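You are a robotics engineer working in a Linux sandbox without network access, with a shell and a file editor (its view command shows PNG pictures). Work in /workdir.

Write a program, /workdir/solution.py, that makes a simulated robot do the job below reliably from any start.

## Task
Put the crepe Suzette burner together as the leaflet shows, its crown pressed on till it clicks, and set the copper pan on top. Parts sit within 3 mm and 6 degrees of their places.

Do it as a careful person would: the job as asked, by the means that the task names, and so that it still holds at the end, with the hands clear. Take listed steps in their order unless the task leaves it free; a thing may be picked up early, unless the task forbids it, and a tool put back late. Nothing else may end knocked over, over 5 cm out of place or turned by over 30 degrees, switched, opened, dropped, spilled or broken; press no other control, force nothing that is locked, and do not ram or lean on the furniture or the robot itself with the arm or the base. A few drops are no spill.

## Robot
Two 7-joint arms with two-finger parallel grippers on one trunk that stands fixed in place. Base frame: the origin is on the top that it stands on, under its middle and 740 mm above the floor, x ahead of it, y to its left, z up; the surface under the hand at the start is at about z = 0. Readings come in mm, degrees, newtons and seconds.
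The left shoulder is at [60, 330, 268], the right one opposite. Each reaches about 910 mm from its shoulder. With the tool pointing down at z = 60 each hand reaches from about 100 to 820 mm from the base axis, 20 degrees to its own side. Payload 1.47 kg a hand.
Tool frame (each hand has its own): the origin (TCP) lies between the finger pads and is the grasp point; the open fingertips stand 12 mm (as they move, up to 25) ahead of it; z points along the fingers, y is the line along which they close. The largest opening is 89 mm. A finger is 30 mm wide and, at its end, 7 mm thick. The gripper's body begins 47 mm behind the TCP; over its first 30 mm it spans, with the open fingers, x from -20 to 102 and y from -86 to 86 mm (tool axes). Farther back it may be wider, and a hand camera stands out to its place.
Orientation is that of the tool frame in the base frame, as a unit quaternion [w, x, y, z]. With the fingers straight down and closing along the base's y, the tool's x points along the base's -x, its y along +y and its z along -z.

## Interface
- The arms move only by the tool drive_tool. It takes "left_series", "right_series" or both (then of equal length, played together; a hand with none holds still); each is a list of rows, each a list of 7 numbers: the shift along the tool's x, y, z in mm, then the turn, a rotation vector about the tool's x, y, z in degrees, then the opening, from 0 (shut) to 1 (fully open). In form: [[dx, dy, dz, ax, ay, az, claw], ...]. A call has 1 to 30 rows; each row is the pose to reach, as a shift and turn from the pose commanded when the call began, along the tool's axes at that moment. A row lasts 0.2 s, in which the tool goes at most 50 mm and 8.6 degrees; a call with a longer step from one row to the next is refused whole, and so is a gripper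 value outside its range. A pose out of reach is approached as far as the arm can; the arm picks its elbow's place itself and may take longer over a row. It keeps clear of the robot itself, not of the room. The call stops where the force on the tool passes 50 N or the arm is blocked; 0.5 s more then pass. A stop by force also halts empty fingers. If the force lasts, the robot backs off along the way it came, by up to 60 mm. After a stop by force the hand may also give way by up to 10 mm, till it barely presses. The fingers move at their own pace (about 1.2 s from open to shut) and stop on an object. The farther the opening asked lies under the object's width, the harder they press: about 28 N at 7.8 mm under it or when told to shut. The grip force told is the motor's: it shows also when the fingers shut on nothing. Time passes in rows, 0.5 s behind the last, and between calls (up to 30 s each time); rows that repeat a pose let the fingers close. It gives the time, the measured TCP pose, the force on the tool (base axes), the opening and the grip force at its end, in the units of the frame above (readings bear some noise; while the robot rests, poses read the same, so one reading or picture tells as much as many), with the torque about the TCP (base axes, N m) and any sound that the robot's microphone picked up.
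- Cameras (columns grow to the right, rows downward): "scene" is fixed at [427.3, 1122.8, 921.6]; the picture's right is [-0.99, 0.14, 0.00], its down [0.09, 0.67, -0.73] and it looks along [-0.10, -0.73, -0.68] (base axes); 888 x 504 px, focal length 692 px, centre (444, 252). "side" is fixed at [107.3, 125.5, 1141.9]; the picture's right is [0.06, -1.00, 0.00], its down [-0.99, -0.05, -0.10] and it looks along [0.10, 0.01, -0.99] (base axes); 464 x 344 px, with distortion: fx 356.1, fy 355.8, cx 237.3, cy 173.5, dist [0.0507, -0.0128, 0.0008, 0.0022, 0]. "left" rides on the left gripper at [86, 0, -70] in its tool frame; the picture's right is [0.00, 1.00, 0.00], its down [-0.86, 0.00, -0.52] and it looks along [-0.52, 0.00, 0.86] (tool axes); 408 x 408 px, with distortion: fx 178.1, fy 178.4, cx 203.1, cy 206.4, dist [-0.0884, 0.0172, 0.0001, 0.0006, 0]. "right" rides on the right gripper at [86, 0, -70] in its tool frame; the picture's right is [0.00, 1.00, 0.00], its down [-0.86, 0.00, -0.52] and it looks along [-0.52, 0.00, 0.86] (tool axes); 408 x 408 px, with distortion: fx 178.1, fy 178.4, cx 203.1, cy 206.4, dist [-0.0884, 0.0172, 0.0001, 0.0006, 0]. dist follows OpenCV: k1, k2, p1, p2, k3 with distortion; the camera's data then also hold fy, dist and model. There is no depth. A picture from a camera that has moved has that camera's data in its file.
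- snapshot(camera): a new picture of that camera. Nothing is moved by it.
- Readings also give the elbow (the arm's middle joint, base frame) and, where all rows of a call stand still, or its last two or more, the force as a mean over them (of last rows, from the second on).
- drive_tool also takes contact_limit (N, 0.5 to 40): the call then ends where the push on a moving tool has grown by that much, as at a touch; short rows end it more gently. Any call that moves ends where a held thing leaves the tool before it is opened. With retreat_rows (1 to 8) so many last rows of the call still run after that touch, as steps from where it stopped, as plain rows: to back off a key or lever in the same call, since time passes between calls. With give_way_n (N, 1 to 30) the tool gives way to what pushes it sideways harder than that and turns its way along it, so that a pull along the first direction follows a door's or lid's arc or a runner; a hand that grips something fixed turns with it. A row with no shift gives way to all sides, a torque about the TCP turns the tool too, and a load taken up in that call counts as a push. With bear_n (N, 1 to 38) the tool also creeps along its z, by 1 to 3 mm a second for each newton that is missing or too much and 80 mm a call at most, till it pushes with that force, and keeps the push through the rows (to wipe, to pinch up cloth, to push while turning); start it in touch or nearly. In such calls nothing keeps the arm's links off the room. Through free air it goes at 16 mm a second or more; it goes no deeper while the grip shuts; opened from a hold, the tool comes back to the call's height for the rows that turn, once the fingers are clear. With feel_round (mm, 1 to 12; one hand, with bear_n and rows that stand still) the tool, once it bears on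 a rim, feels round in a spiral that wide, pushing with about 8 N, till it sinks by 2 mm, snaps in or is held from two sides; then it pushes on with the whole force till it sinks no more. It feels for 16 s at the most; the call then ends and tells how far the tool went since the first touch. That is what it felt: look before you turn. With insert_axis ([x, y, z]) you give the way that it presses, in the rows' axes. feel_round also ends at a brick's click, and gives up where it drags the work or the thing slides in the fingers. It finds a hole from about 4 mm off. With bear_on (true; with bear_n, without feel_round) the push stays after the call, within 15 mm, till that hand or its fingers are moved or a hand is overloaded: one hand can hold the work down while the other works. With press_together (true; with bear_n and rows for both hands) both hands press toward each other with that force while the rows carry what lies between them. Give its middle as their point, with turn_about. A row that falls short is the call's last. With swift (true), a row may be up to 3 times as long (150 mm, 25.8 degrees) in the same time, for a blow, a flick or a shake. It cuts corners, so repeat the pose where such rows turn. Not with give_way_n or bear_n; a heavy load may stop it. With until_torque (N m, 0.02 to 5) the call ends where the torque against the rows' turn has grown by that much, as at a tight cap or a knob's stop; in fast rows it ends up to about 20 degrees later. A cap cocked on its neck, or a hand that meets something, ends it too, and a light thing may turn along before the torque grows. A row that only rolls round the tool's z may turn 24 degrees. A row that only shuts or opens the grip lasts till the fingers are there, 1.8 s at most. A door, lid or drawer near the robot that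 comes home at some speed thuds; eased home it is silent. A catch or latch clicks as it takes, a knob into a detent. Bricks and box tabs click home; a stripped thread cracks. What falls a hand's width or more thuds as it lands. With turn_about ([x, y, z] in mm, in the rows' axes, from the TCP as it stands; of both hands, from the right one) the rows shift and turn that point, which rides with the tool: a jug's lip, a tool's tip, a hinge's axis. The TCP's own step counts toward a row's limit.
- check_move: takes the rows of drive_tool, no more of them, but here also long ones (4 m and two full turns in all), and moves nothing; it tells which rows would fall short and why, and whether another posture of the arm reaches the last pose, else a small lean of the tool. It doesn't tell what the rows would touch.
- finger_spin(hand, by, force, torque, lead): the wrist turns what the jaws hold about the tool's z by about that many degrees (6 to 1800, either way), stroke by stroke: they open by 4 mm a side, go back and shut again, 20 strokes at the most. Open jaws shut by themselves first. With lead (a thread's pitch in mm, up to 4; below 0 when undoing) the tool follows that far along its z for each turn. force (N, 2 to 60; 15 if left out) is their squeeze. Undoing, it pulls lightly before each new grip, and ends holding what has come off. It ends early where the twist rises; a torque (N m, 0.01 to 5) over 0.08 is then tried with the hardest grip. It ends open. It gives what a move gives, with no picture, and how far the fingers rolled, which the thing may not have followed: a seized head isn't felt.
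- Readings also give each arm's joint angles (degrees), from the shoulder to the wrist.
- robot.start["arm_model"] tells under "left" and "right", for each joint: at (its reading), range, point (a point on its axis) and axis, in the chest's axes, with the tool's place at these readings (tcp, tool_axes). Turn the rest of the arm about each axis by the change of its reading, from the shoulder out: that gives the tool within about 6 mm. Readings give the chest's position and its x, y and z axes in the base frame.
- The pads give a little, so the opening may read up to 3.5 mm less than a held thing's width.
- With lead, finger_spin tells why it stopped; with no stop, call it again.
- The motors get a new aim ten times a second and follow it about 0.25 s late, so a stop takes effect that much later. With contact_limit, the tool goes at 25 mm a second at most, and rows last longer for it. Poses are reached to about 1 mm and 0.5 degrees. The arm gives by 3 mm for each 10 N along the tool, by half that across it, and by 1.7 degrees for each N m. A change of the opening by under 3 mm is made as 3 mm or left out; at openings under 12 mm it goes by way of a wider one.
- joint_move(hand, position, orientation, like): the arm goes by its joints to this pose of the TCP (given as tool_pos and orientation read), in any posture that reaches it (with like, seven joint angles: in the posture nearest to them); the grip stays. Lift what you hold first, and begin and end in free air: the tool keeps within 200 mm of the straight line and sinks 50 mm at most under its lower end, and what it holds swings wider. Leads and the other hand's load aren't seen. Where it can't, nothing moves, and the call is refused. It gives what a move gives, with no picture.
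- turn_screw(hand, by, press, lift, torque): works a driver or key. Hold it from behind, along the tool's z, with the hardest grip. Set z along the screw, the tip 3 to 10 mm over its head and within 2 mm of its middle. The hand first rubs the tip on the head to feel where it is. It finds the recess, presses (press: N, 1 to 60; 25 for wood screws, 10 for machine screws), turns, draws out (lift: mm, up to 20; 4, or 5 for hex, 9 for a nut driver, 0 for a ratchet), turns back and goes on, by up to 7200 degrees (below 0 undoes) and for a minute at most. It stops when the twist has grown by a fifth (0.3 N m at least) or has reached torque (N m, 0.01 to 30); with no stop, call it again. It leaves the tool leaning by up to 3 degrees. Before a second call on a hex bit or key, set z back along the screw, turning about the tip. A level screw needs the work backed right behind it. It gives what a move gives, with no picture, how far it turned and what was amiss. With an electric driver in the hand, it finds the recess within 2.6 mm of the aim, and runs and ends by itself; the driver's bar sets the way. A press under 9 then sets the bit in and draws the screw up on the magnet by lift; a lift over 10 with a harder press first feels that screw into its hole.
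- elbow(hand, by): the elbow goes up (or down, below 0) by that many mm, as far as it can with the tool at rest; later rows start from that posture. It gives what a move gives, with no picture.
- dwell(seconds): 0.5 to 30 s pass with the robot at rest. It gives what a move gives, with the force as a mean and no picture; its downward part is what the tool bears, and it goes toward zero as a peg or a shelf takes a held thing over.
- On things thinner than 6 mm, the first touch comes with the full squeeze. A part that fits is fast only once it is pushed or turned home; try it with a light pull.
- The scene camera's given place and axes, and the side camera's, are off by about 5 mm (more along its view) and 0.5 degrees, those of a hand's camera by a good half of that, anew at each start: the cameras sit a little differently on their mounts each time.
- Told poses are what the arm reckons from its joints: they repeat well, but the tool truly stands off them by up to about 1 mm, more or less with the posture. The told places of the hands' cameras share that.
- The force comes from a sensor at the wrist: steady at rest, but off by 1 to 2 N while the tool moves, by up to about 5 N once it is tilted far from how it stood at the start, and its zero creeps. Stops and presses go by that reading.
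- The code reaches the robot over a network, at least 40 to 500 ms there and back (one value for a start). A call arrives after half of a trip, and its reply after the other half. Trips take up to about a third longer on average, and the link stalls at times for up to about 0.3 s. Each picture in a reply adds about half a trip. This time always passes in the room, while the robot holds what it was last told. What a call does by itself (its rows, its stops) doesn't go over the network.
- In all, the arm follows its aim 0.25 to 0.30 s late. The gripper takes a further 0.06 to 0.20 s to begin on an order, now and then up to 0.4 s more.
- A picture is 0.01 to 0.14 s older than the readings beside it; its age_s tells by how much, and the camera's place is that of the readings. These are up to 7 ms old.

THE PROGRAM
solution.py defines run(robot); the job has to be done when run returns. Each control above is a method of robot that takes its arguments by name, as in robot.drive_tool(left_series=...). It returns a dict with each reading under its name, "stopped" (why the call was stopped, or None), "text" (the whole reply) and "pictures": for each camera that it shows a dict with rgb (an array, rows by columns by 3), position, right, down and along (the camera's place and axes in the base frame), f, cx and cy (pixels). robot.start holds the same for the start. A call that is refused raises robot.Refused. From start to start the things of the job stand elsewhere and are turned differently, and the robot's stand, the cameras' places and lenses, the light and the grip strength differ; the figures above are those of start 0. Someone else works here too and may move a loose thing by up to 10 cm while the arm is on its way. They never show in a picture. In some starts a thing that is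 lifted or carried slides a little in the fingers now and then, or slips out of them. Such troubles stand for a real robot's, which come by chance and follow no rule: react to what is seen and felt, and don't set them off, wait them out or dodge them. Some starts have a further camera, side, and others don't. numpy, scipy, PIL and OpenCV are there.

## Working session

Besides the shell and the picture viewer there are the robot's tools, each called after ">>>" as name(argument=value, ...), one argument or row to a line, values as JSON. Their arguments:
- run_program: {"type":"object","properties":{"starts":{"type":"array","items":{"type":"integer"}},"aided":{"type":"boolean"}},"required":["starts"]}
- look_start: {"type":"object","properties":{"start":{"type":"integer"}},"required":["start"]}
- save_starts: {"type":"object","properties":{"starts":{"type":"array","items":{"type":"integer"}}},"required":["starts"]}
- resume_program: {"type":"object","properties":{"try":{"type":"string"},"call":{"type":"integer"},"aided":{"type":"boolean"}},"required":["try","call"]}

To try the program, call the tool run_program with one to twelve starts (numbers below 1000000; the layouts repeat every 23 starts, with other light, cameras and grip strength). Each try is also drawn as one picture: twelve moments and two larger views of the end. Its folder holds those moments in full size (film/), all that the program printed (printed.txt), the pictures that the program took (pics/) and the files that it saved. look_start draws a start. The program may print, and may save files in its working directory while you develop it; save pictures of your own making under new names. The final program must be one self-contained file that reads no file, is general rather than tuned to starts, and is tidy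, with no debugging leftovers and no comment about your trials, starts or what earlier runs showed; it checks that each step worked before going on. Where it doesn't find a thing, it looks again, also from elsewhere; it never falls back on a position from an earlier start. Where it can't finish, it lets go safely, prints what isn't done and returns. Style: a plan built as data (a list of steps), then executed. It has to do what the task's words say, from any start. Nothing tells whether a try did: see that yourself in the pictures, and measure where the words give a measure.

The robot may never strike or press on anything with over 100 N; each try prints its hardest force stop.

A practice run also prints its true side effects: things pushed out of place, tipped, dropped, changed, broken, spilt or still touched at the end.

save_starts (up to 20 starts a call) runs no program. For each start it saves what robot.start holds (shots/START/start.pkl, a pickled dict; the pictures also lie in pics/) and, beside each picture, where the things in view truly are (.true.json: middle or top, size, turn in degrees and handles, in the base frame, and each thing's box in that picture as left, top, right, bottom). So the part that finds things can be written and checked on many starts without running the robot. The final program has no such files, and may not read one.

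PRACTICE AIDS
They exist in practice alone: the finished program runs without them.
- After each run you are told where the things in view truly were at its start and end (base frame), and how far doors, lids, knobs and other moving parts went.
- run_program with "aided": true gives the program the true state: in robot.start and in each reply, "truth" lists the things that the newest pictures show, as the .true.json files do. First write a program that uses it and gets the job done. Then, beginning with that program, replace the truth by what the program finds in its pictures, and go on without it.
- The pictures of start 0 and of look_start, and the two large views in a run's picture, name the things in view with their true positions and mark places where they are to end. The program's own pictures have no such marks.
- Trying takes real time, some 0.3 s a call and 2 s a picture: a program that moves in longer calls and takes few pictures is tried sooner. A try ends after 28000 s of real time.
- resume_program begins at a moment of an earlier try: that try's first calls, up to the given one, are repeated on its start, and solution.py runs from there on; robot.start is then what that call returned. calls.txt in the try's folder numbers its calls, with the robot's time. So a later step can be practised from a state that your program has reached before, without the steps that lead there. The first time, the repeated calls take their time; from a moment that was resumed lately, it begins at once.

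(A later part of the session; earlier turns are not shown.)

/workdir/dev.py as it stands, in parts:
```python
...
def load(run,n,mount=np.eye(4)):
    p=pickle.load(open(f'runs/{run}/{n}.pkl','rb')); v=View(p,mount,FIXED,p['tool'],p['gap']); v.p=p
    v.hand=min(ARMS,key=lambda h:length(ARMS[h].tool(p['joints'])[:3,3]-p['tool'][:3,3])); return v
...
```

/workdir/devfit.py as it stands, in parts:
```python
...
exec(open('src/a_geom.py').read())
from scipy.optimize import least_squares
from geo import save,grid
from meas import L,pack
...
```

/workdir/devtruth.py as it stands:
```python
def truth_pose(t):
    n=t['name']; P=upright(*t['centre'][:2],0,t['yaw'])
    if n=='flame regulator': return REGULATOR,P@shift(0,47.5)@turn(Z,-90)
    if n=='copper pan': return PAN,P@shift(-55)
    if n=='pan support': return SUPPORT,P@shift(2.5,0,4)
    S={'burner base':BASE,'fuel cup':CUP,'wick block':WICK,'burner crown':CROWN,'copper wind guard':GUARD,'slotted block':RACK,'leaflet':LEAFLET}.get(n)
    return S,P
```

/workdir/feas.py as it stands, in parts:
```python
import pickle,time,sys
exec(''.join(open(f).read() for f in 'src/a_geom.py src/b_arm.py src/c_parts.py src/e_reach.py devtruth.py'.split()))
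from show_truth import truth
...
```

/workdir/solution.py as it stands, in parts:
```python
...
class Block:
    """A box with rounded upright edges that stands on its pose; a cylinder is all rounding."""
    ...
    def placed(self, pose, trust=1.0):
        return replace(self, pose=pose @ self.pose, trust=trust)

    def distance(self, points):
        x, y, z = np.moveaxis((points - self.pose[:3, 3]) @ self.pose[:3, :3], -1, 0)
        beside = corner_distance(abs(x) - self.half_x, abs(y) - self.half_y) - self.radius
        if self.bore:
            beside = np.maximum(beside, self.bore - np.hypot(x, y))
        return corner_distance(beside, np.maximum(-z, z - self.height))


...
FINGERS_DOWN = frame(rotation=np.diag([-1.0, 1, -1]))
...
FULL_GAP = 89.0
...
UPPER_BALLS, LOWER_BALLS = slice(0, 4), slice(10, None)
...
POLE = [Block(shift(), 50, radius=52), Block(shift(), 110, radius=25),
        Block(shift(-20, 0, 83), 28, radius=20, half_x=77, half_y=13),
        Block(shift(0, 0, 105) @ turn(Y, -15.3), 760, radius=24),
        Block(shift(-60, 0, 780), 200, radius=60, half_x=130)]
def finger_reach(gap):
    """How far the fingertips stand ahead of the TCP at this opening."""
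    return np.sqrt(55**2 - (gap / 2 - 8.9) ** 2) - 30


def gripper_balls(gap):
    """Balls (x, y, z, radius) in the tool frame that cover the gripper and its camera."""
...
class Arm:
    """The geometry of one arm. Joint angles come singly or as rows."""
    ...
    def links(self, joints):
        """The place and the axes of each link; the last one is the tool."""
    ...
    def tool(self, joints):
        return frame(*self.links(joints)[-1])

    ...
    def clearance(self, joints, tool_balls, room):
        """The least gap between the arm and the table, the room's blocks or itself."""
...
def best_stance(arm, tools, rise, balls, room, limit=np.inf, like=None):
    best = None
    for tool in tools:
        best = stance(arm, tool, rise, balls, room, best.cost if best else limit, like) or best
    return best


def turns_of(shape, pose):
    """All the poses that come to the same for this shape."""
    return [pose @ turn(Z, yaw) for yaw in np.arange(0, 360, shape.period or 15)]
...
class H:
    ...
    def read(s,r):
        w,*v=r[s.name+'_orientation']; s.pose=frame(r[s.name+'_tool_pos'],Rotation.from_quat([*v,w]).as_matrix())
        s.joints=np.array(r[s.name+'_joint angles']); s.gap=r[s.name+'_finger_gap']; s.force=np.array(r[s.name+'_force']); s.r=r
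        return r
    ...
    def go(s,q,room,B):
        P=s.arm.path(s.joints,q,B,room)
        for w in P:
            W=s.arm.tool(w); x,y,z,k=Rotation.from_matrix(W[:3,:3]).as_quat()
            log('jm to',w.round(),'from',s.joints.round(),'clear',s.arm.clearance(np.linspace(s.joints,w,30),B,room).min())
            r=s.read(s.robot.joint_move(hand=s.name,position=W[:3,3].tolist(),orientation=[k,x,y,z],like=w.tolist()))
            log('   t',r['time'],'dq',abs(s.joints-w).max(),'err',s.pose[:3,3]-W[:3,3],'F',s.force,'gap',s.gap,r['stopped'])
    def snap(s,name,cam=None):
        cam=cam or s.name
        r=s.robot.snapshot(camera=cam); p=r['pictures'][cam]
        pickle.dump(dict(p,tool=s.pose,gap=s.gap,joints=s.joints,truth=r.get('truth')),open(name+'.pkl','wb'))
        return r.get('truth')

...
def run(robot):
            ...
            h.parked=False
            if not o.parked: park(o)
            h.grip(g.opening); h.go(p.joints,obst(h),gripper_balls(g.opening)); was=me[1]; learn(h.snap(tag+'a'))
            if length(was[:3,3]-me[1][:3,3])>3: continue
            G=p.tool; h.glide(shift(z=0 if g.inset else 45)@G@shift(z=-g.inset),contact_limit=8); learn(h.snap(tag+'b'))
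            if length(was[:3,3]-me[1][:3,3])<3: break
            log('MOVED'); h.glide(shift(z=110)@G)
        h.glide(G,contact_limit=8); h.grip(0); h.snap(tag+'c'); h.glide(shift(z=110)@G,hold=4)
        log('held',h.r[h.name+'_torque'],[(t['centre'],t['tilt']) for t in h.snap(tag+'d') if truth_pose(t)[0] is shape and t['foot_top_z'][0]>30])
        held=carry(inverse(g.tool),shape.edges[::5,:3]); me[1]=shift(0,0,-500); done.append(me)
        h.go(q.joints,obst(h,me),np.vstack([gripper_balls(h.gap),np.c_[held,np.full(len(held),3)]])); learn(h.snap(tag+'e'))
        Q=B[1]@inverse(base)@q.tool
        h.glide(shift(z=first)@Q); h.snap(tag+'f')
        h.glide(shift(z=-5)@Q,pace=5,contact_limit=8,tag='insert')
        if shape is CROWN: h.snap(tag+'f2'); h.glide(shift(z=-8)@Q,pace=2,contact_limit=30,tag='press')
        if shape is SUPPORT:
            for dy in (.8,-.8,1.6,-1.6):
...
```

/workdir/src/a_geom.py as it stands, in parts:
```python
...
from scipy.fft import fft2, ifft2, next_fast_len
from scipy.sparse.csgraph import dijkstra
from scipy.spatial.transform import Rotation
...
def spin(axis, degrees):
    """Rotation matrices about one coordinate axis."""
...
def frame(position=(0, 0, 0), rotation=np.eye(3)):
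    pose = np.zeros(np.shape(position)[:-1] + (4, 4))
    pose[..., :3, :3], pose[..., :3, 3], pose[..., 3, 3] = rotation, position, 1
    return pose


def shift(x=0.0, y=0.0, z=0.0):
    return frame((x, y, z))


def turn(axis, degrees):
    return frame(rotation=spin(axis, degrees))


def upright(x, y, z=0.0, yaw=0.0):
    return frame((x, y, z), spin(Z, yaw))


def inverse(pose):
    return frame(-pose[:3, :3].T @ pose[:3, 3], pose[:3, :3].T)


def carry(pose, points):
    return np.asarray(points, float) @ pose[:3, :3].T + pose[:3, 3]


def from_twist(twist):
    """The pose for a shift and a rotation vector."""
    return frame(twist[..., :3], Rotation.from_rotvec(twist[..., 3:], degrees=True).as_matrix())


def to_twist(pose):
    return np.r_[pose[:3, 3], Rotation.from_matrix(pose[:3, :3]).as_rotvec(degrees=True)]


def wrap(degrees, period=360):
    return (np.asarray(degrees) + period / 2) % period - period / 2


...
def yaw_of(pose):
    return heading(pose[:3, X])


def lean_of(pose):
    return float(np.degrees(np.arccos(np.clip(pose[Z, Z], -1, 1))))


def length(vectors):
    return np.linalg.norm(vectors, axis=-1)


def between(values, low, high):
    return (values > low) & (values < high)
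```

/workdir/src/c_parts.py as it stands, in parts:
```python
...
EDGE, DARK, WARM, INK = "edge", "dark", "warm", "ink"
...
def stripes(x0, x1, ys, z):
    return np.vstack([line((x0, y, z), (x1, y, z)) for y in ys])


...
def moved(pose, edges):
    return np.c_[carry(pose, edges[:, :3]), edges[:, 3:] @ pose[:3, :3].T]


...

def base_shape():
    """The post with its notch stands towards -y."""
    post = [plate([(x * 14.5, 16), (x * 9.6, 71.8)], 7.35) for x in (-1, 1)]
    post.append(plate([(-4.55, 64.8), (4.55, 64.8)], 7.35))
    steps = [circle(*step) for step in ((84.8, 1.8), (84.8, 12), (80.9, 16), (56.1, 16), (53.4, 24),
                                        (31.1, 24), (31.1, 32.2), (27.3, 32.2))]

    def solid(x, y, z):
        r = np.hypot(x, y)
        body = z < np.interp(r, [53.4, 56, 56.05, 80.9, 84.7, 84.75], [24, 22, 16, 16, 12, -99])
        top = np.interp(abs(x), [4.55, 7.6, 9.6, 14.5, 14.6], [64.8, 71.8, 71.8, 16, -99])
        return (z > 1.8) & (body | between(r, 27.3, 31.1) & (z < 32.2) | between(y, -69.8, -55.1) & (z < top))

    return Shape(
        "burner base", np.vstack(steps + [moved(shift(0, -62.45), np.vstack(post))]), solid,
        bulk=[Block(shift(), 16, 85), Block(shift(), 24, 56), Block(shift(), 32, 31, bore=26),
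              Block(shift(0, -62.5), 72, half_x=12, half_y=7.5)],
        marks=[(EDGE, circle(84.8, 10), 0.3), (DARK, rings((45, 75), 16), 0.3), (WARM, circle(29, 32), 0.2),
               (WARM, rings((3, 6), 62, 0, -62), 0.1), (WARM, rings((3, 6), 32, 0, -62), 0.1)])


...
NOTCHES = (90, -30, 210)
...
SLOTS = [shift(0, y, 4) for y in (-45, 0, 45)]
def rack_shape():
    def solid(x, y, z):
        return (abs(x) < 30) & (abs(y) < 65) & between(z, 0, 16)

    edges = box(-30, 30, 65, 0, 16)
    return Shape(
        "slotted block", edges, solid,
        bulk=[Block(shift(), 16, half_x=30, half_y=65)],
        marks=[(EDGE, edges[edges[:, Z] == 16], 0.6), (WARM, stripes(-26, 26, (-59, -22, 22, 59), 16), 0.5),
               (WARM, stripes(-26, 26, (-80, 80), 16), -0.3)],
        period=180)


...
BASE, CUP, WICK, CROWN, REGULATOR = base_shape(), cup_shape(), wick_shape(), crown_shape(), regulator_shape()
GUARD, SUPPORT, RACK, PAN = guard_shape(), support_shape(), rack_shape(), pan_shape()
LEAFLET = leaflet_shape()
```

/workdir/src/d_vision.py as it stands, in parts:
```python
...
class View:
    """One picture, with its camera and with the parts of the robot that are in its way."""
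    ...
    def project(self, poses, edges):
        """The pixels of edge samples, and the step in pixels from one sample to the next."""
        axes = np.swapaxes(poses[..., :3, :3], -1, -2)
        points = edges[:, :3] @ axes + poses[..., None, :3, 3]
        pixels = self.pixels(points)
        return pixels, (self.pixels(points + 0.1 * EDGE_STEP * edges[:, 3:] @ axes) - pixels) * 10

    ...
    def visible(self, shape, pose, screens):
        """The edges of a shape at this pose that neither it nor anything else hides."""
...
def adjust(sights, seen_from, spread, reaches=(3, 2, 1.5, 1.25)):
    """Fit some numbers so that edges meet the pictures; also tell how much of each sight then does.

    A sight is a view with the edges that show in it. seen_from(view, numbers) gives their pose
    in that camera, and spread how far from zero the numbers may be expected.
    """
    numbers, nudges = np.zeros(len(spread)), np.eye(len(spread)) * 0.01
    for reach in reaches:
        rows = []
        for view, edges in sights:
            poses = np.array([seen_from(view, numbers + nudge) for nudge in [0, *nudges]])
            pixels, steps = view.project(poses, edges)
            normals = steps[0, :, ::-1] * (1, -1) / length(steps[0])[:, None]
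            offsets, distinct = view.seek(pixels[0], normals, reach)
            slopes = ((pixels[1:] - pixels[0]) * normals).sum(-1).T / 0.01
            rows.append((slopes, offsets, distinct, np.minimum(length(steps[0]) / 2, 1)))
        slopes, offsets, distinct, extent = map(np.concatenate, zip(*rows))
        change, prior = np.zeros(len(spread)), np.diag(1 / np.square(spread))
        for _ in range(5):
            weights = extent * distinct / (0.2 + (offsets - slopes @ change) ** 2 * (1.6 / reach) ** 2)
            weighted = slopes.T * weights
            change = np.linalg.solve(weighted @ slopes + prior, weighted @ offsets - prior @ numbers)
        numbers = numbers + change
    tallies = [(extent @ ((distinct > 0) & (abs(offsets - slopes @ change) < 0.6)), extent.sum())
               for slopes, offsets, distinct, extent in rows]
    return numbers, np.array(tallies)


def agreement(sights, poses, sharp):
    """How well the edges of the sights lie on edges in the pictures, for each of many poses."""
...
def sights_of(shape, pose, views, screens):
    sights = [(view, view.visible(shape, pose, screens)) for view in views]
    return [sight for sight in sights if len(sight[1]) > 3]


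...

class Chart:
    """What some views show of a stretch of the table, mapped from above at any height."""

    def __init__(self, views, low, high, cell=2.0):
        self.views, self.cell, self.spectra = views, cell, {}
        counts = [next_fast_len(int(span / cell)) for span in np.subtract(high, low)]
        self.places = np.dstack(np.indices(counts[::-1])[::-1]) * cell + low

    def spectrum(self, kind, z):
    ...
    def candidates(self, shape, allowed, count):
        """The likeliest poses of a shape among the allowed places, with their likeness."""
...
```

```bash
cd /workdir
python - <<'E'
p='src/a_geom.py'; s=open(p).read()
s=s.replace("from scipy.sparse","from scipy.optimize import least_squares\nfrom scipy.sparse")
open(p,'w').write(s)

p='src/c_parts.py'; s=open(p).read()
s=s.replace('''def base_shape():''','''def joined(members):
    """One shape made of several (shape, pose); the first gives it its name."""
    def solid(*coordinates):
        points = np.stack(coordinates, -1)
        return np.any([shape.solid(*np.moveaxis(carry(inverse(pose), points), -1, 0)) for shape, pose in members], 0)

    return replace(members[0][0], solid=solid, edges=np.vstack([moved(pose, shape.edges) for shape, pose in members]))


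def base_shape():''')
s=s.replace('''        marks=[(EDGE, edges[edges[:, Z] == 16], 0.6), (WARM, stripes(-26, 26, (-59, -22, 22, 59), 16), 0.5),
               (WARM, stripes(-26, 26, (-80, 80), 16), -0.3)],''','''        marks=[(EDGE, edges[edges[:, Z] == 16], 0.6), (WARM, stripes(-26, 26, (-59, -22, 22, 59), 16), 0.6),
               (WARM, stripes(-26, 26, (-80, 80), 16), -0.3), (DARK, stripes(-24, 24, (-45, 0, 45), 38), 0.2),
               (DARK, stripes(-60, 60, (-90, 90), 16), -0.2)],''')
open(p,'w').write(s)

p='src/d_vision.py'; s=open(p).read()
s=s.replace('''class Chart:''','''def best_turn(shape, pose, views, screens):
    """The pose, turned about its own upright to where the shape's edges agree best."""
    coarse = [pose @ turn(Z, yaw) for yaw in range(0, 360, 30)]
    fine = frame(np.zeros((15, 3)), spin(Z, np.arange(-14, 15, 2)))
    merits = [agreement(sights_of(shape, middle, views, screens), middle @ fine, 0) for middle in coarse]
    i, j = np.unravel_index(np.argmax(merits), np.shape(merits))
    return coarse[i] @ fine[j]


def mounting(shape, views, poses, screens):
    """How a hand's camera truly sits, from the poses that one thing seemed to have in its views."""
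    spread = np.array([3, 3, 3, 0.4, 0.4, 0.4, 8, 8, 0.5, 0.1, 0.1, 4])
    sights = [(view, view.visible(shape, pose, screens)) for view, pose in zip(views, poses)]

    def seen_from(view, numbers):
        return inverse(view.told @ from_twist(numbers[:6])) @ stand @ from_twist(numbers[6:])

    def misfit(numbers):
        return np.concatenate([numbers / spread] + [
            np.subtract(*view.project(np.array([seen_from(view, numbers), inverse(view.pose) @ pose]),
                                      edges[::10])[0]).ravel() for (view, edges), pose in zip(sights, poses)])

    stand = upright(*poses[-1][:2, 3], 0, yaw_of(poses[-1]))
    rough = least_squares(misfit, np.zeros(12)).x
    rest, tallies = adjust(sights, lambda view, numbers: seen_from(view, rough + numbers), spread)
    return from_twist((rough + rest)[:6]), stand @ from_twist((rough + rest)[6:]), min(np.divide(*tallies.T))


class Chart:''')
open(p,'w').write(s)
E
cat > src/f_hand.py <<'E'


# ----------------------------------------------------------------------------
# The hands
# ----------------------------------------------------------------------------

class Trouble(Exception):
    """Something did not go as it should have."""


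class Lost(Trouble):
    """A thing is not where it was thought to be."""

    def __init__(self, thing):
        super().__init__(f"the {thing.shape.name} is not where it was")
        self.thing = thing


class Thing:
    """A shape that stands on the table or rides on a bearer: another thing or a hand."""

    def __init__(self, shape, pose, bearer=None):
        self.shape, self.bearer = shape, bearer
        self.pose = pose

    @property
    def pose(self):
        return self.bearer.pose @ self.local if self.bearer else self.local

    @pose.setter
    def pose(self, pose):
        self.local = inverse(self.bearer.pose) @ pose if self.bearer else pose

    def ride_on(self, bearer):
        pose, self.bearer = self.pose, bearer
        self.pose = pose


class Hand:
    """One arm with its gripper, as the robot's controls move it."""

    def __init__(self, robot, name):
        self.robot, self.name = robot, name
        self.arm = Arm(name, robot.start)
        self.mount = None
        self.load = None
        self.opening = FULL_GAP
        self.heard = ""
        self.read(robot.start)

    def read(self, reply):
        w, *vector = reply[f"{self.name}_orientation"]
        self.pose = frame(reply[f"{self.name}_tool_pos"], Rotation.from_quat([*vector, w]).as_matrix())
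        self.joints = np.array(reply[f"{self.name}_joint angles"])
        self.gap = reply[f"{self.name}_finger_gap"]
        self.heard += str(reply.get("heard") or "")
        return reply

    def check_load(self):
        if self.load and self.gap < 1:
            thing, self.load = self.load, None
            thing.ride_on(None)
            raise Lost(thing)

    def balls(self):
        """Balls in the tool frame that cover the gripper and its load."""
        if not self.load:
            return gripper_balls(self.gap)
        points = carry(self.load.local, self.load.shape.edges[::5, :3])
        return np.vstack([gripper_balls(self.gap), np.c_[points, np.full(len(points), 3)]])

    def glide(self, target, pace=20.0, **options):
        """Move the tool straight to a pose, by `pace` mm a row. Tells whether it was stopped."""
        twist = to_twist(inverse(self.pose) @ target)
        count = int(np.clip(np.ceil(max(length(twist[:3]) / pace, length(twist[3:]) / 5)), 1, 29))
        rows = [[*(twist * min(row / count, 1)).tolist(), self.opening / FULL_GAP] for row in range(1, count + 2)]
        reply = self.read(self.robot.drive_tool(**{f"{self.name}_series": rows}, **options))
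        self.check_load()
        return bool(reply["stopped"])

    def rise(self, height, pace=20.0):
        return self.glide(shift(z=height) @ self.pose, pace)

    def grip(self, opening):
        self.opening = opening
        self.glide(self.pose)

    def swing(self, goal):
        """Go straight through joint space to a posture, in legs that the controller accepts."""
        poses = self.arm.tool(np.linspace(self.joints, goal, 21))
        places = poses[:, :3, 3]
        bow = length(places - np.linspace(places[0], places[-1], 21)).max()
        if bow < 100 and places[:, Z].min() > places[[0, -1], Z].min() - 30:
            *vector, w = Rotation.from_matrix(poses[-1, :3, :3]).as_quat().tolist()
            try:
                reply = self.read(self.robot.joint_move(
                    hand=self.name, position=places[-1].tolist(), orientation=[w, *vector], like=goal.tolist()))
            except self.robot.Refused as refusal:
                if abs(goal - self.joints).max() < 15:
                    raise Trouble(f"the {self.name} arm cannot go on: {refusal}") from None
            else:
                self.check_load()
                if reply["stopped"]:
                    raise Trouble(f"the {self.name} arm was stopped: {reply['stopped']}")
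                return
        self.swing((self.joints + goal) / 2)
        self.swing(goal)
E
cat > src/g_cell.py <<'E'


# ----------------------------------------------------------------------------
# The work cell: what stands where, and how the arms get about and look around in it
# ----------------------------------------------------------------------------

LOOSE_THINGS = Block(shift(), 85, half_x=3000, half_y=3000)  # the layer in which anything may stand
RESTS = np.array([(azimuth, back, 0, elbow, 0, 180 - back - elbow, 0) for azimuth in (-55, -30, -80, 0, -105, 25)
                  for back, elbow in ((-45, 135), (-20, 115), (-20, 135))], float)
FAIR_COST = 25.0
SURE, LIKELY = 0.45, 0.38   # the least score of a close fit, and the least likeness on a chart


def level(place, turning, height=0.5):
    """The spread of a thing that stands on a level surface."""
    return np.array([place, place, height, 0.1, 0.1, turning])


class Cell:
    def __init__(self, robot):
        self.robot = robot
        self.hands = [Hand(robot, name) for name in ("left", "right")]
        self.things = []

    def thing(self, shape):
        return next(thing for thing in self.things if thing.shape is shape)

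    def other(self, hand):
        return self.hands[hand is self.hands[0]]

    def riders(self, thing):
        return [rider for rider in self.things if rider.bearer is thing]

    # Moving

    def room(self, hand, without=None, close=False):
        """The blocks that a hand has to keep off, but for the other arm's moving links."""
        blocks = POLE + self.other(hand).arm.column
        for thing in self.things:
            if thing is not without and thing is not hand.load:
                known = close and BASE in (thing.shape, getattr(thing.bearer, "shape", None))
                blocks += [block.placed(thing.pose, 4 if known else 1) for block in thing.shape.bulk]
        return blocks

    @staticmethod
    def arm_blocks(hand, joints):
        centres, radii = hand.arm.balls(joints, gripper_balls(FULL_GAP))
        return [Block(shift(*centre) @ shift(z=-radius), 2 * radius, radius)
                for centre, radius in zip(centres, radii) if radius > 15]

    def travel(self, hand, joints):
        """Take an arm through free air to a posture."""
        other = self.other(hand)
        room = self.room(hand) + [LOOSE_THINGS] + self.arm_blocks(other, other.joints)
        path = hand.arm.path(hand.joints, joints, hand.balls(), room)
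        if path is None:
            raise Trouble(f"there is no way through for the {hand.name} arm")
        for posture in path:
            hand.swing(posture)

    def park(self, hand, passing=()):
        """Fold an arm up, clear of the postures that the other one is going to pass."""
        other = self.other(hand)
        rests = np.vstack([hand.joints, RESTS])
        balls = gripper_balls(FULL_GAP)
        spare = np.minimum(hand.arm.clearance(rests, balls, self.room(hand) + [LOOSE_THINGS]
                                              + self.arm_blocks(other, other.joints)), 35) * 4
        for joints in passing:
            spare = np.minimum(spare, hand.arm.clearance(rests, balls, self.arm_blocks(other, joints)) + 60)
        if length(RESTS - hand.joints).min() > 20:
            spare[0] = -np.inf
        best = np.argmax(spare - 0.3 * np.arange(len(rests)))
        if best:
            self.travel(hand, rests[best])

    def go(self, hand, *stances):
        """Get the other arm out of the way of all these stances, and go to the first."""
        self.park(self.other(hand), [found.joints for found in stances])
        self.travel(hand, stances[0].joints)

    def outlook(self, hand, tools):
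        """The best stance in free air among these poses of the tool, if there is any."""
        return best_stance(hand.arm, tools, 0, hand.balls(), self.room(hand) + [LOOSE_THINGS], FAIR_COST, hand.joints)

    def outlooks_over(self, hand, place, heights):
        """Stances from which a hand's camera looks down on a place from several sides."""
        yaws = []
        for height in heights:
            choice = sorted(range(0, 360, 15), key=lambda yaw: -abs(wrap(np.subtract(yaws, yaw))).min(initial=180))
            options = [[upright(*place[:2], height, yaw) @ shift(0.2 * height) @ turn(Y, tilt) @ FINGERS_DOWN
                        for tilt in (0, 15, -15)] for yaw in choice]
            for yaw, tools in zip(choice, options):
                found = self.outlook(hand, tools)
                if found and found.cost < 9:
                    yaws.append(yaw)
                    yield found
                    break

    # Looking

    def view(self, camera, picture):
        balls = [block.balls() for block in POLE + self.hands[0].arm.column + self.hands[1].arm.column]
        carrier = None
        for hand in self.hands:
            covering = np.column_stack(hand.arm.balls(hand.joints, gripper_balls(hand.gap)))
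            balls.append(covering[:LOWER_BALLS.start] if hand.name == camera else covering)
            carrier = hand if hand.name == camera else carrier
        if carrier is None:
            return View(picture, np.eye(4), np.vstack(balls))
        mount = np.eye(4) if carrier.mount is None else carrier.mount
        return View(picture, mount, np.vstack(balls), carrier.pose, carrier.gap)

    def look(self, camera):
        reply = self.robot.snapshot(camera=camera)
        for hand in self.hands:
            hand.read(reply)
            hand.check_load()
        return self.view(camera, reply["pictures"][camera])

    def screens(self, thing):
        """What stands near enough to hide a thing, apart from its riders."""
        return [(near.pose, near.shape.solid) for near in self.things if near is not thing
                and near.bearer is not thing and length((near.pose - thing.pose)[:3, 3]) < 220]

    def whole(self, thing):
        """The shape of a thing with all that rides on it."""
        riders = [(rider.shape, rider.local) for rider in self.riders(thing)]
        return joined([(thing.shape, np.eye(4))] + riders) if riders else thing.shape

    def measure(self, thing, views, spread, pivot=None):
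        """Correct a thing's pose by these views, which have to bear it out."""
        spread = np.multiply(spread, (1, 1, 1, 1, 1, bool(thing.shape.period or pivot is not None)))
        found = fit(self.whole(thing), thing.pose, views, spread, self.screens(thing), pivot)
        if found.score < SURE:
            raise Lost(thing)
        thing.pose = found.pose

    def pick_out(self, thing, chart, allowed):
        """Look for a thing on a chart, where nothing else stands. Tells whether it was found."""
        points = np.dstack([chart.places, np.full(allowed.shape, 1.0)])
        others = [near for near in self.things if near is not thing and near.bearer is not thing]
        for block in POLE[:1] + [hand.arm.column[0] for hand in self.hands] + [
                replace(block, bore=0).placed(near.pose) for near in others for block in near.shape.bulk]:
            allowed = allowed & (np.maximum(block.distance(points), block.least) > 7)
        pose, likeness = chart.candidates(thing.shape, allowed, 1)[0]
        if likeness < LIKELY:
            return False
        thing.pose = pose
        shape, screens = self.whole(thing), self.screens(thing)
        if thing.shape is GUARD:
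            pose = best_turn(shape, pose, chart.views, screens)
        poses = turns_of(thing.shape, pose) if thing.shape is RACK else [pose]
        fits = [fit(shape, pose, chart.views, level(3, 4 * bool(shape.period)), screens) for pose in poses]
        thing.pose = max(fits, key=lambda found: found.score).pose
        return True

    def sweep(self, azimuths):
        """Views of the whole table: from the fixed cameras and from each hand at these bearings."""
        views = []
        for hand in self.hands:
            for azimuth in azimuths:
                foot = shift(*hand.arm.shoulder[:2])
                found = self.outlook(hand, [
                    foot @ turn(Z, -hand.arm.side * (azimuth + more)) @ upright(reach, 0, 330) @ turn(Y, -8)
                    @ turn(Z, 180) @ FINGERS_DOWN for more, reach in ((0, 330), (0, 260), (-15, 260), (15, 260))])
                if found:
                    self.go(hand, found)
                    views.append(self.look(hand.name))
        self.park(self.hands[1])
        return views + [self.look(camera) for camera in self.robot.start["pictures"] if camera in ("scene", "side")]

    def table_chart(self, views):
        chart = Chart(views, (-300, -950), (950, 950), 2.5)
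        return chart, between(chart.places[..., X], -150, 800) & (abs(chart.places[..., Y]) < 800)

    def find_again(self, thing):
        """Search for a thing that has gone from its place: near there first, then all over the table."""
        was = thing.pose[:3, 3]
        for hand in sorted(self.hands, key=lambda hand: (not hand.load, length(hand.pose[:3, 3] - was))):
            views = []
            for found in self.outlooks_over(hand, was, (240, 240, 300)):
                self.go(hand, found)
                views.append(self.look(hand.name))
                chart = Chart(views, was[:2] - 330, was[:2] + 330)
                if len(views) > 1 and self.pick_out(thing, chart, length(chart.places - was[:2]) < 150):
                    return
        if not self.pick_out(thing, *self.table_chart(self.sweep((95, 50, 0, -45)))):
            raise Trouble(f"the {thing.shape.name} is nowhere to be seen")

    def calibrate(self, hand):
        """Find out how a hand's camera sits on it, by looking at the base from several sides."""
        base, views, poses = self.thing(BASE), [], []
        lowest = 135 + 50 * any(rider.shape is GUARD for rider in self.riders(base))
        for found in self.outlooks_over(hand, base.pose[:3, 3], np.add(lowest, (80, 0, 0, 80, 0))):
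            self.go(hand, found)
            views.append(self.look(hand.name))
            seen = fit(self.whole(base), base.pose, views[-1:], (5, 5, 4, 0.5, 0.5, 3), self.screens(base))
            if seen.score < SURE:
                raise Lost(base)
            poses.append(seen.pose)
        if len(views) < 3:
            raise Trouble(f"the {hand.name} hand cannot look at the base from enough sides")
        mount, pose, score = mounting(self.whole(base), views, poses, self.screens(base))
        if score < 0.3:
            raise Lost(base)
        hand.mount, base.pose = mount, pose
E
cat > src/h_plan.py <<'E'


# ----------------------------------------------------------------------------
# The steps of the job
# ----------------------------------------------------------------------------

LIFT = 110.0        # parts are lifted this high before they are carried
CLOSE_LOOK = 45.0   # the last look at a part is taken from this far above its grasp
TOUCH = 8.0         # N, the push that counts as a touch
ATTEMPTS = 8


class FindLeaflet:
    """The leaflet and the wall behind it bound the space that the arms may use."""

    title = "find the leaflet"

    def do(self, cell):
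        views = [cell.view(*shown) for shown in cell.robot.start["pictures"].items()]
        for nod in (20, -40, None):
            chart = Chart(views, (-300, -1000), (1200, 1000), 6.0)
            allowed = between(length(chart.places), 300, 950) & (chart.places[..., X] > 0)
            pose, likeness = chart.candidates(LEAFLET, allowed, 1)[0]
            if likeness > 0.6:
                cell.things.append(Thing(LEAFLET, fit(LEAFLET, pose, views, level(5, 2, 2)).pose))
                return
            if nod:
                for hand in cell.hands:
                    hand.glide(shift(z=50) @ hand.pose @ turn(Y, nod), contact_limit=TOUCH)
                views = [cell.look(camera) for camera in cell.robot.start["pictures"]]
        raise Trouble("the leaflet is nowhere to be seen")


class FindParts:
    title = "find the parts"

    def do(self, cell):
        missing, views = [BASE, PAN, GUARD, RACK, CROWN, WICK, REGULATOR, CUP], []
        for azimuths in ((80, 15, -50), (110, 50, -20)):
            views += cell.sweep(azimuths)
            chart, allowed = cell.table_chart(views)
            for shape in list(missing):
                thing = Thing(shape, np.eye(4))
                if cell.pick_out(thing, chart, allowed):
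                    cell.things.append(thing)
                    missing.remove(shape)
            if not missing:
                return self.add_supports(cell, views)
        raise Trouble(f"the {missing[0].name} is nowhere to be seen")

    @staticmethod
    def add_supports(cell, views):
        rack = cell.thing(RACK)
        for slot in SLOTS:
            poses = [rack.pose @ slot @ turn(Z, yaw) @ shift(2.5) for yaw in (0, 180)]
            fits = [fit(SUPPORT, pose, views, level(1, 1), [(rack.pose, RACK.solid)]) for pose in poses]
            cell.things.append(Thing(SUPPORT, poses[int(fits[1].score > fits[0].score)], rack))


@dataclass
class Choice:
    cost: float
    hand: Hand
    part: Thing
    grasp: Grasp
    take: Stance
    put: Stance


@dataclass
class Fitting:
    """Take a part and set it in its place on the burner."""

    title: str
    shape: Shape
    seat: np.ndarray     # its pose on the base
    mate: Shape          # the part that it has to fit
    mate_seat: np.ndarray
    hover: float         # it is brought to this height above its seat
    poise: float         # and lined up at this one
    clicks: bool = False

    def do(self, cell):
        self.choice, self.tried = None, []
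        lost = None
        for _ in range(ATTEMPTS):
            try:
                if lost:
                    cell.find_again(lost)
                    lost = None
                if not (self.choice and self.choice.hand.load):
                    self.fetch(cell)
                return self.fit_in(cell)
            except Lost as trouble:
                print(f"{self.title}: {trouble}")
                lost = trouble.thing.bearer if getattr(trouble.thing.bearer, "shape", None) else trouble.thing
            except Trouble as trouble:
                print(f"{self.title}: {trouble}")
        raise Trouble("it did not work out")

    def goal(self, cell):
        """The part's place: on the middle of its mate, wherever that has come to sit."""
        pose = cell.thing(self.mate).pose
        yaw = yaw_of(pose if self.mate.period else cell.thing(BASE).pose)
        return upright(*pose[:2, 3], cell.thing(BASE).pose[Z, 3], yaw) @ self.seat

    def choose(self, cell):
        """The hand, the part and the grasp that make for the easiest reach at both ends."""
        base, best = cell.thing(BASE), None
        parts = [thing for thing in cell.things if thing.shape is self.shape and thing.bearer is not base]
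        for part in [self.choice.part] if self.choice else parts:
            for hand in cell.hands:
                room = cell.room(hand, part, close=True)
                for grasp in sorted(self.shape.grasps, key=lambda grasp: grasp.cost):
                    cost = grasp.cost + 2 * (hand.mount is None) + 6 * self.tried.count((hand, id(grasp)))
                    limit = (best.cost if best else 2 * FAIR_COST) - cost
                    take = best_stance(hand.arm, [pose @ grasp.tool for pose in turns_of(self.shape, part.pose)],
                                       LIFT, grasp_balls(grasp, grasp.opening), room, limit)
                    put = take and best_stance(
                        hand.arm, [pose @ grasp.tool for pose in turns_of(self.shape, self.goal(cell))],
                        self.hover, grasp_balls(grasp, grasp.width + 12), room, limit - take.cost)
                    if put:
                        best = Choice(cost + take.cost + put.cost, hand, part, grasp, take, put)
        if best is None:
            raise Trouble(f"no hand can bring the {self.shape.name} to its place")
        return best

    def fetch(self, cell):
        choice = self.choice = self.choose(cell)
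        hand, part, grasp = choice.hand, choice.part, choice.grasp
        if hand.mount is None:
            cell.calibrate(hand)
        part.pose = choice.take.tool @ inverse(grasp.tool)
        hand.grip(grasp.opening)
        cell.go(hand, choice.take, choice.put)
        views = [cell.look(hand.name)]
        if part.bearer:
            cell.measure(part.bearer, views, level(4, 3))
        else:
            cell.measure(part, views, level(4, 3))
        try:
            ready = part.pose @ grasp.tool @ shift(z=-grasp.inset)
            hand.glide(shift(z=0 if grasp.inset else CLOSE_LOOK) @ ready, contact_limit=TOUCH)
            views.append(cell.look(hand.name))
            cell.measure(part, views[1:], level(1.5, 1.5))
            cell.measure(part, views, level(1, 1))
            hand.glide(part.pose @ grasp.tool, contact_limit=TOUCH)
            if length((hand.pose - part.pose @ grasp.tool)[:3, 3]) > 4:
                raise Lost(part)
            hand.grip(0)
            if abs(hand.gap - grasp.width) > 3.5:
                raise Lost(part)
        except Trouble:
            hand.grip(grasp.opening)
            hand.glide(hand.pose @ shift(z=-grasp.inset))
            hand.glide(shift(z=LIFT) @ choice.take.tool)
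            raise
        self.origin = part.pose
        part.ride_on(hand)
        hand.load = part
        part.local[Y, 3] = inverse(grasp.tool)[Y, 3]
        hand.rise(LIFT, pace=12)
        self.measure_hold(cell, cell.look(hand.name), wide=True)

    def measure_hold(self, cell, view, wide):
        """Find how the part lies in the fingers, in which it may have swung or slid."""
        hand, part = self.choice.hand, self.choice.part
        spread = np.array([1.5, 0.3, 1.5, 1, 2, 1]) * (2 if wide else 1)
        if self.shape is PAN and wide:
            spread[3] = 9
        pivot = hand.pose @ shift(z=finger_reach(hand.gap) - 10)
        found = fit(self.shape, part.pose, [view], spread, cell.screens(part), pivot)
        if found.score < SURE:
            raise Trouble(f"it does not show how the {self.shape.name} lies in the fingers")
        part.pose = found.pose

    def fit_in(self, cell):
        hand, part, grasp = self.choice.hand, self.choice.part, self.choice.grasp
        base = cell.thing(BASE)
        put = best_stance(hand.arm, [pose @ inverse(part.local) for pose in turns_of(self.shape, self.goal(cell))],
                          self.hover, grasp_balls(grasp, grasp.width + 12), cell.room(hand, close=True),
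                          2 * FAIR_COST, hand.joints)
        if put is None:
            raise Trouble(f"the {hand.name} hand cannot reach the place")
        turned = turn(Z, yaw_of(inverse(self.goal(cell)) @ put.tool @ part.local))

        def aim(height=0.0):
            return shift(z=height) @ self.goal(cell) @ turned @ inverse(part.local)

        cell.go(hand, put)
        view = cell.look(hand.name)
        self.measure_hold(cell, view, wide=True)
        cell.measure(base, [view], level(3, 2))
        for _ in range(3):
            hand.glide(aim(self.poise), contact_limit=TOUCH)
            view = cell.look(hand.name)
            self.measure_hold(cell, view, wide=False)
            cell.measure(base, [view], level(1, 0.7))
            if length(to_twist(inverse(hand.pose) @ aim(self.poise))) < 1.5:
                break
        hand.heard = ""
        for aside in (0, 0.8, -0.8, 1.6, -1.6):
            hand.glide(aim(-5) @ shift(0, aside), pace=5, contact_limit=TOUCH)
            if self.clicks and "snap" not in hand.heard:
                hand.glide(aim(-8), pace=2, contact_limit=30)
            high = hand.pose[Z, 3] - aim()[Z, 3]
            if high < 3:
                break
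            hand.glide(aim(high + 3))
        else:
            hand.glide(aim(self.hover))
            raise Trouble(f"the {self.shape.name} does not go in")
        cell.look(hand.name)
        part.pose = self.goal(cell)
        part.ride_on(base)
        hand.load = None
        hand.grip(grasp.width + 12)
        if grasp.inset:
            hand.glide(hand.pose @ shift(z=-grasp.inset))
        hand.rise(55)
        views = [cell.look(hand.name)]
        hand.rise(self.hover - 15)
        views.append(cell.look(hand.name))
        cell.measure(base, views, level(1, 0.7))
        cell.measure(part, views, (1, 1, 1.5, 1.5, 1.5, 1.5))
        print(f"{self.title}: done", to_twist(inverse(self.seat) @ part.local).round(1), hand.heard)


def grasp_balls(grasp, gap):
    """The gripper's bulk at a grasp and on its way there along the fingers."""
    balls = gripper_balls(gap)
    return np.vstack([balls, balls - (0, 0, grasp.inset, 0)]) if grasp.inset else balls


class StandBack:
    title = "take the hands away"

    def do(self, cell):
        for hand in cell.hands:
            cell.park(hand)


def build_plan():
    return [
        FindLeaflet(),
        FindParts(),
        Fitting("set the fuel cup in the base's ring", CUP, shift(z=24), BASE, None, 80, 16),
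        Fitting("put the wick block in the cup", WICK, shift(z=28), CUP, None, 70, 38),
        Fitting("press the crown on", CROWN, shift(z=50), WICK, None, 60, 38, clicks=True),
        Fitting("lay the regulator on the crown", REGULATOR, upright(0, 0, 65, -90), WICK, None, 50, 26),
        Fitting("set the wind guard over them", GUARD, shift(z=16), BASE, None, 95, 62),
        *[Fitting(f"set pan support {number} in its notch", SUPPORT, turn(Z, notch) @ shift(58.5, 0, 70), GUARD, None, 60, 37)
          for number, notch in enumerate(NOTCHES, 1)],
        Fitting("set the pan on top", PAN, shift(z=112), BASE, None, 50, 15),
        StandBack(),
    ]


def run(robot):
    cell, plan = Cell(robot), build_plan()
    for index, step in enumerate(plan):
        try:
            step.do(cell)
        except Trouble as trouble:
            print(f"Stopped: {trouble}. Not done: {'; '.join(left.title for left in plan[index:])}.")
            return
E
cat > devhook.py <<'E'

import pickle,time,traceback
np.set_printoptions(suppress=True,linewidth=200,precision=1)
_L=open('log.txt','w'); _S=dict(n=0,truth=[],t=0,cell=None,views={})
def log(*a): print(f"{_S['t']:.0f}",*[np.round(x,2).tolist() if isinstance(x,(np.ndarray,float)) else x for x in a],file=_L,flush=True)
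_print=print
def print(*a,**k):
    if 'file' not in k: log('PRINT',*a)
    _print(*a,**k)
def _true(shape,pose):
    c=[]
    for t in _S['truth']:
        try: S,P=truth_pose(t)
        except Exception: continue
        if S and S.name==shape.name: c.append((length(P[:2,3]-pose[:2,3]),P,t))
    if not c: return ''
    _,P,t=min(c,key=lambda k:k[0]); z=t['foot_top_z'][0]
    return f"err[{pose[0,3]-P[0,3]:.1f} {pose[1,3]-P[1,3]:.1f} z{pose[2,3]:.1f}/{z} y{float(wrap(yaw_of(pose)-yaw_of(P),shape.period)) if shape.period else 0:.1f} t{lean_of(pose):.1f}/{t['tilt']}]"
_fit=fit
def fit(shape,pose,views,spread,screens=(),pivot=None,hunt=True):
    t=time.time(); f=_fit(shape,pose,views,spread,screens,pivot,hunt)
    log(f"  fit {shape.name.split()[-1]} v{[getattr(v,'n','s') for v in views]} s{f.score:.2f} e{f.extent:.0f} d{to_twist(inverse(pose)@f.pose).round(1).tolist()}",_true(shape,f.pose),f'{time.time()-t:.1f}s')
    return f
_mounting=mounting
def mounting(*a):
    r=_mounting(*a); log('  mount',to_twist(r[0]),'score',r[2],_true(BASE,r[1])); return r
_cand=Chart.candidates
def _c(self,shape,allowed,count):
    r=_cand(self,shape,allowed,count); log(f'  cand {shape.name.split()[-1]} l{r[0][1]:.2f}',r[0][0][:2,3],_true(shape,r[0][0])); return r
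Chart.candidates=_c
_view=Cell.view
def _v(self,camera,picture):
    v=_view(self,camera,picture); _S['n']+=1; v.n=_S['n']
    h=[h for h in self.hands if h.name==camera]
    pickle.dump(dict(picture,camera=camera,tool=v.tool,gap=h[0].gap if h else 89,mount=inverse(v.told)@v.pose,arms=[(k.joints,k.gap) for k in self.hands],truth=_S.get('last'),
        things=[(t.shape.name,t.pose,'hand' if isinstance(t.bearer,Hand) else t.bearer and t.bearer.shape.name) for t in self.things]),open(f'v{v.n}.pkl','wb'))
    return v
Cell.view=_v
_choose=Fitting.choose
def _ch(self,cell):
    c=_choose(self,cell); log('=====',self.title,c.hand.name,'cost',c.cost,'grasp',[id(g) for g in self.shape.grasps].index(id(c.grasp)),'tilt',180-lean_of(c.grasp.tool)); return c
Fitting.choose=_ch
class _R:
    def __init__(s,r): s.r=r; s.Refused=r.Refused; s.start=r.start; s.take(r.start)
    def take(s,r):
        _S['t']=r.get('time',0)
        if r.get('truth') and r.get('pictures'):
            _S['last']=r['truth']; names={t['name'] for t in r['truth']}
            _S['truth']=[t for t in _S['truth'] if t['name'] not in names]+list(r['truth'])
    def __getattr__(s,n):
        def f(**k):
            h=k.get('hand') or [q[:-7] for q in list(k)+['_series'] if q.endswith('_series')][0]
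            try: r=getattr(s.r,n)(**k)
            except s.Refused as e: log('REFUSED',n,h,np.round(k.get('like',[])),str(e)[:200]); raise
            s.take(r)
            if n!='snapshot': log(n[:5],h[:1],np.round(r[h+'_tool_pos'],1),'F',np.round(r[h+'_force']),'gap',r[h+'_finger_gap'],*(['q',np.round(r[h+'_joint angles']).astype(int),'dq',abs(np.subtract(r[h+'_joint angles'],k['like'])).max()] if n=='joint_move' else []),'STOP '+r['stopped'][-70:] if r['stopped'] else '','HEARD '+str(r['heard']) if r.get('heard') else '')
            return r
        return f
_run=run
def run(robot):
    try: _run(_R(robot))
    except Exception: log(traceback.format_exc()); _print(traceback.format_exc()[-700:])
E
cat > build.sh <<'E'
#!/bin/bash
cd /workdir
if [ "$1" = final ]; then cat src/*.py > solution.py; else cat src/*.py devtruth.py devhook.py $2 > solution.py; fi
python -c "exec(open('solution.py').read().replace(\"open('log.txt','w')\",'None'))" && wc -l solution.py
E
chmod +x build.sh; ./build.sh dev; python -c "
import json;print(json.load(open('shots/0/pics/'+[f for f in __import__('os').listdir('shots/0/pics') if 'scene' in f and 'true' in f][0]))['things'][:2])"
```

```text
1580 solution.py
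[{'name': 'burner base', 'centre': [194.0, 187.0, 36.0], 'size': [170.0, 170.0, 72.0], 'yaw': 8.0, 'tilt': 0, 'foot_top_z': [0.0, 72.0], 'box': [456, 217, 545, 300]}, {'name': 'fuel cup', 'centre': [195.0, 392.0, 18.0], 'size': [50.0, 50.0, 36.0], 'yaw': -125.0, 'tilt': 0, 'foot_top_z': [0.0, 36.0], 'box': [508, 326, 539, 362]}]
```

>>> run_program(
  starts=[14,0],
  aided=true,
)

```text
start 14: the program ran to its end; ended at 11 s after 4 calls; force stops 0; side effects: none; picture: runs/011_start14/film.png
truly, at the start (base frame, mm): burner base middle [166.0, 57.0, 36.0], turned 95.0 degrees; fuel cup middle [184.0, 534.0, 18.0], turned -131.0 degrees; wick block middle [441.0, 298.0, 27.0], turned 12.0 degrees; flame regulator middle [286.0, 284.0, 8.0], turned 113.0 degrees; copper wind guard middle [184.0, -175.0, 42.0], turned -146.0 degrees; pan support middle [238.0, 415.0, 29.0], turned -79.0 degrees; pan support middle [282.0, 423.0, 29.0], turned -79.0 degrees; pan support middle [326.0, 432.0, 29.0], turned -79.0 degrees; copper pan middle [415.0, -330.0, 22.0], turned -89.0 degrees; burner crown middle [411.0, 179.0, 7.0], turned 117.0 degrees; leaflet middle [621.0, 115.0, 133.0], turned -88.0 degrees; slotted block middle [282.0, 421.0, 8.0], turned -79.0 degrees; can of fruit middle [657.0, -420.0, 58.0], turned -96.0 degrees
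truly, at the end (base frame, mm): burner base middle [166.0, 57.0, 36.0], turned 95.0 degrees; fuel cup middle [184.0, 534.0, 18.0], turned -131.0 degrees; wick block middle [441.0, 298.0, 27.0], turned 12.0 degrees; flame regulator middle [286.0, 284.0, 8.0], turned 113.0 degrees; copper wind guard middle [184.0, -175.0, 42.0], turned -146.0 degrees; pan support middle [238.0, 415.0, 29.0], turned -79.0 degrees; pan support middle [282.0, 423.0, 29.0], turned -79.0 degrees; pan support middle [326.0, 432.0, 29.0], turned -79.0 degrees; copper pan middle [415.0, -330.0, 22.0], turned -89.0 degrees; burner crown middle [411.0, 179.0, 7.0], turned 117.0 degrees
Traceback (most recent call last):
  File "solution.py", line 1579, in run
    try: _run(_R(robot))
         ~~~~^^^^^^^^^^^
  File "solution.py", line 1508, in run
    step.do(cell)
    ~~~~~~~^^^^^^
  File "solution.py", line 1285, in do
    views += cell.sweep(azimuths)
             ~~~~~~~~~~^^^^^^^^^^
  File "solution.py", line 1207, in sweep
    views.append(self.look(hand.name))
                 ~~~~~~~~~^^^^^^^^^^^
  File "solution.py", line 1155, in look
    hand.read(reply)
    ~~~~~~~~~^^^^^^^
  File "solution.py", line 984, in read
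    w, *vector = reply[f"{self.name}_orientation"]
                 ~~~~~^^^^^^^^^^^^^^^^^^^^^^^^^^^^
KeyError: 'left_orientation'

start 0: the program ran to its end; ended at 11 s after 4 calls; force stops 0; side effects: none; picture: runs/011_start0/film.png
truly, at the start (base frame, mm): burner base middle [194.0, 187.0, 36.0], turned 8.0 degrees; fuel cup middle [195.0, 392.0, 18.0], turned -125.0 degrees; wick block middle [484.0, 403.0, 27.0], turned 21.0 degrees; flame regulator middle [446.0, 162.0, 8.0], turned -18.0 degrees; copper wind guard middle [138.0, -127.0, 42.0], turned 14.0 degrees; pan support middle [323.0, 493.0, 29.0], turned -92.0 degrees; pan support middle [368.0, 492.0, 29.0], turned -92.0 degrees; pan support middle [413.0, 490.0, 29.0], turned -92.0 degrees; copper pan middle [480.0, -332.0, 22.0], turned -15.0 degrees; burner crown middle [390.0, 322.0, 7.0], turned -42.0 degrees; slotted block middle [368.0, 490.0, 8.0], turned -92.0 degrees; leaflet middle [665.0, 36.0, 133.0], turned -90.0 degrees
truly, at the end (base frame, mm): burner base middle [194.0, 187.0, 36.0], turned 8.0 degrees; fuel cup middle [195.0, 392.0, 18.0], turned -125.0 degrees; wick block middle [484.0, 403.0, 27.0], turned 21.0 degrees; flame regulator middle [446.0, 162.0, 8.0], turned -18.0 degrees; copper wind guard middle [138.0, -127.0, 42.0], turned 14.0 degrees; pan support middle [323.0, 493.0, 29.0], turned -92.0 degrees; pan support middle [368.0, 492.0, 29.0], turned -92.0 degrees; pan support middle [413.0, 490.0, 29.0], turned -92.0 degrees; copper pan middle [480.0, -332.0, 22.0], turned -15.0 degrees; burner crown middle [390.0, 322.0, 7.0], turned -42.0 degrees
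Traceback (most recent call last):
  File "solution.py", line 1579, in run
    try: _run(_R(robot))
         ~~~~^^^^^^^^^^^
  File "solution.py", line 1508, in run
    step.do(cell)
    ~~~~~~~^^^^^^
  File "solution.py", line 1285, in do
    views += cell.sweep(azimuths)
             ~~~~~~~~~~^^^^^^^^^^
  File "solution.py", line 1207, in sweep
    views.append(self.look(hand.name))
                 ~~~~~~~~~^^^^^^^^^^^
  File "solution.py", line 1155, in look
    hand.read(reply)
    ~~~~~~~~~^^^^^^^
  File "solution.py", line 984, in read
    w, *vector = reply[f"{self.name}_orientation"]
                 ~~~~~^^^^^^^^^^^^^^^^^^^^^^^^^^^^
KeyError: 'left_orientation'
```

```bash
cd /workdir && python - <<'E'
p='src/g_cell.py'; s=open(p).read()
s=s.replace('''        reply = self.robot.snapshot(camera=camera)
        for hand in self.hands:
            hand.read(reply)
            hand.check_load()
        return self.view(camera, reply["pictures"][camera])
''','''        return self.view(camera, self.robot.snapshot(camera=camera)["pictures"][camera])
''')
open(p,'w').write(s)
p='devhook.py'; s=open(p).read()
s=s.replace("    h=[h for h in self.hands if h.name==camera]\n","""    h=[h for h in self.hands if h.name==camera]
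    if h:
        o=inverse(v.tool)@v.told; d=to_twist(inverse(_S['views'].setdefault(camera,o))@o)
        if abs(d).max()>.25: log('  camdiff',d)
""")
s=s.replace("_print(traceback.format_exc()[-700:])","_print(traceback.format_exc()[-300:])")
open(p,'w').write(s)
E
./build.sh dev
```

```text
1579 solution.py
```

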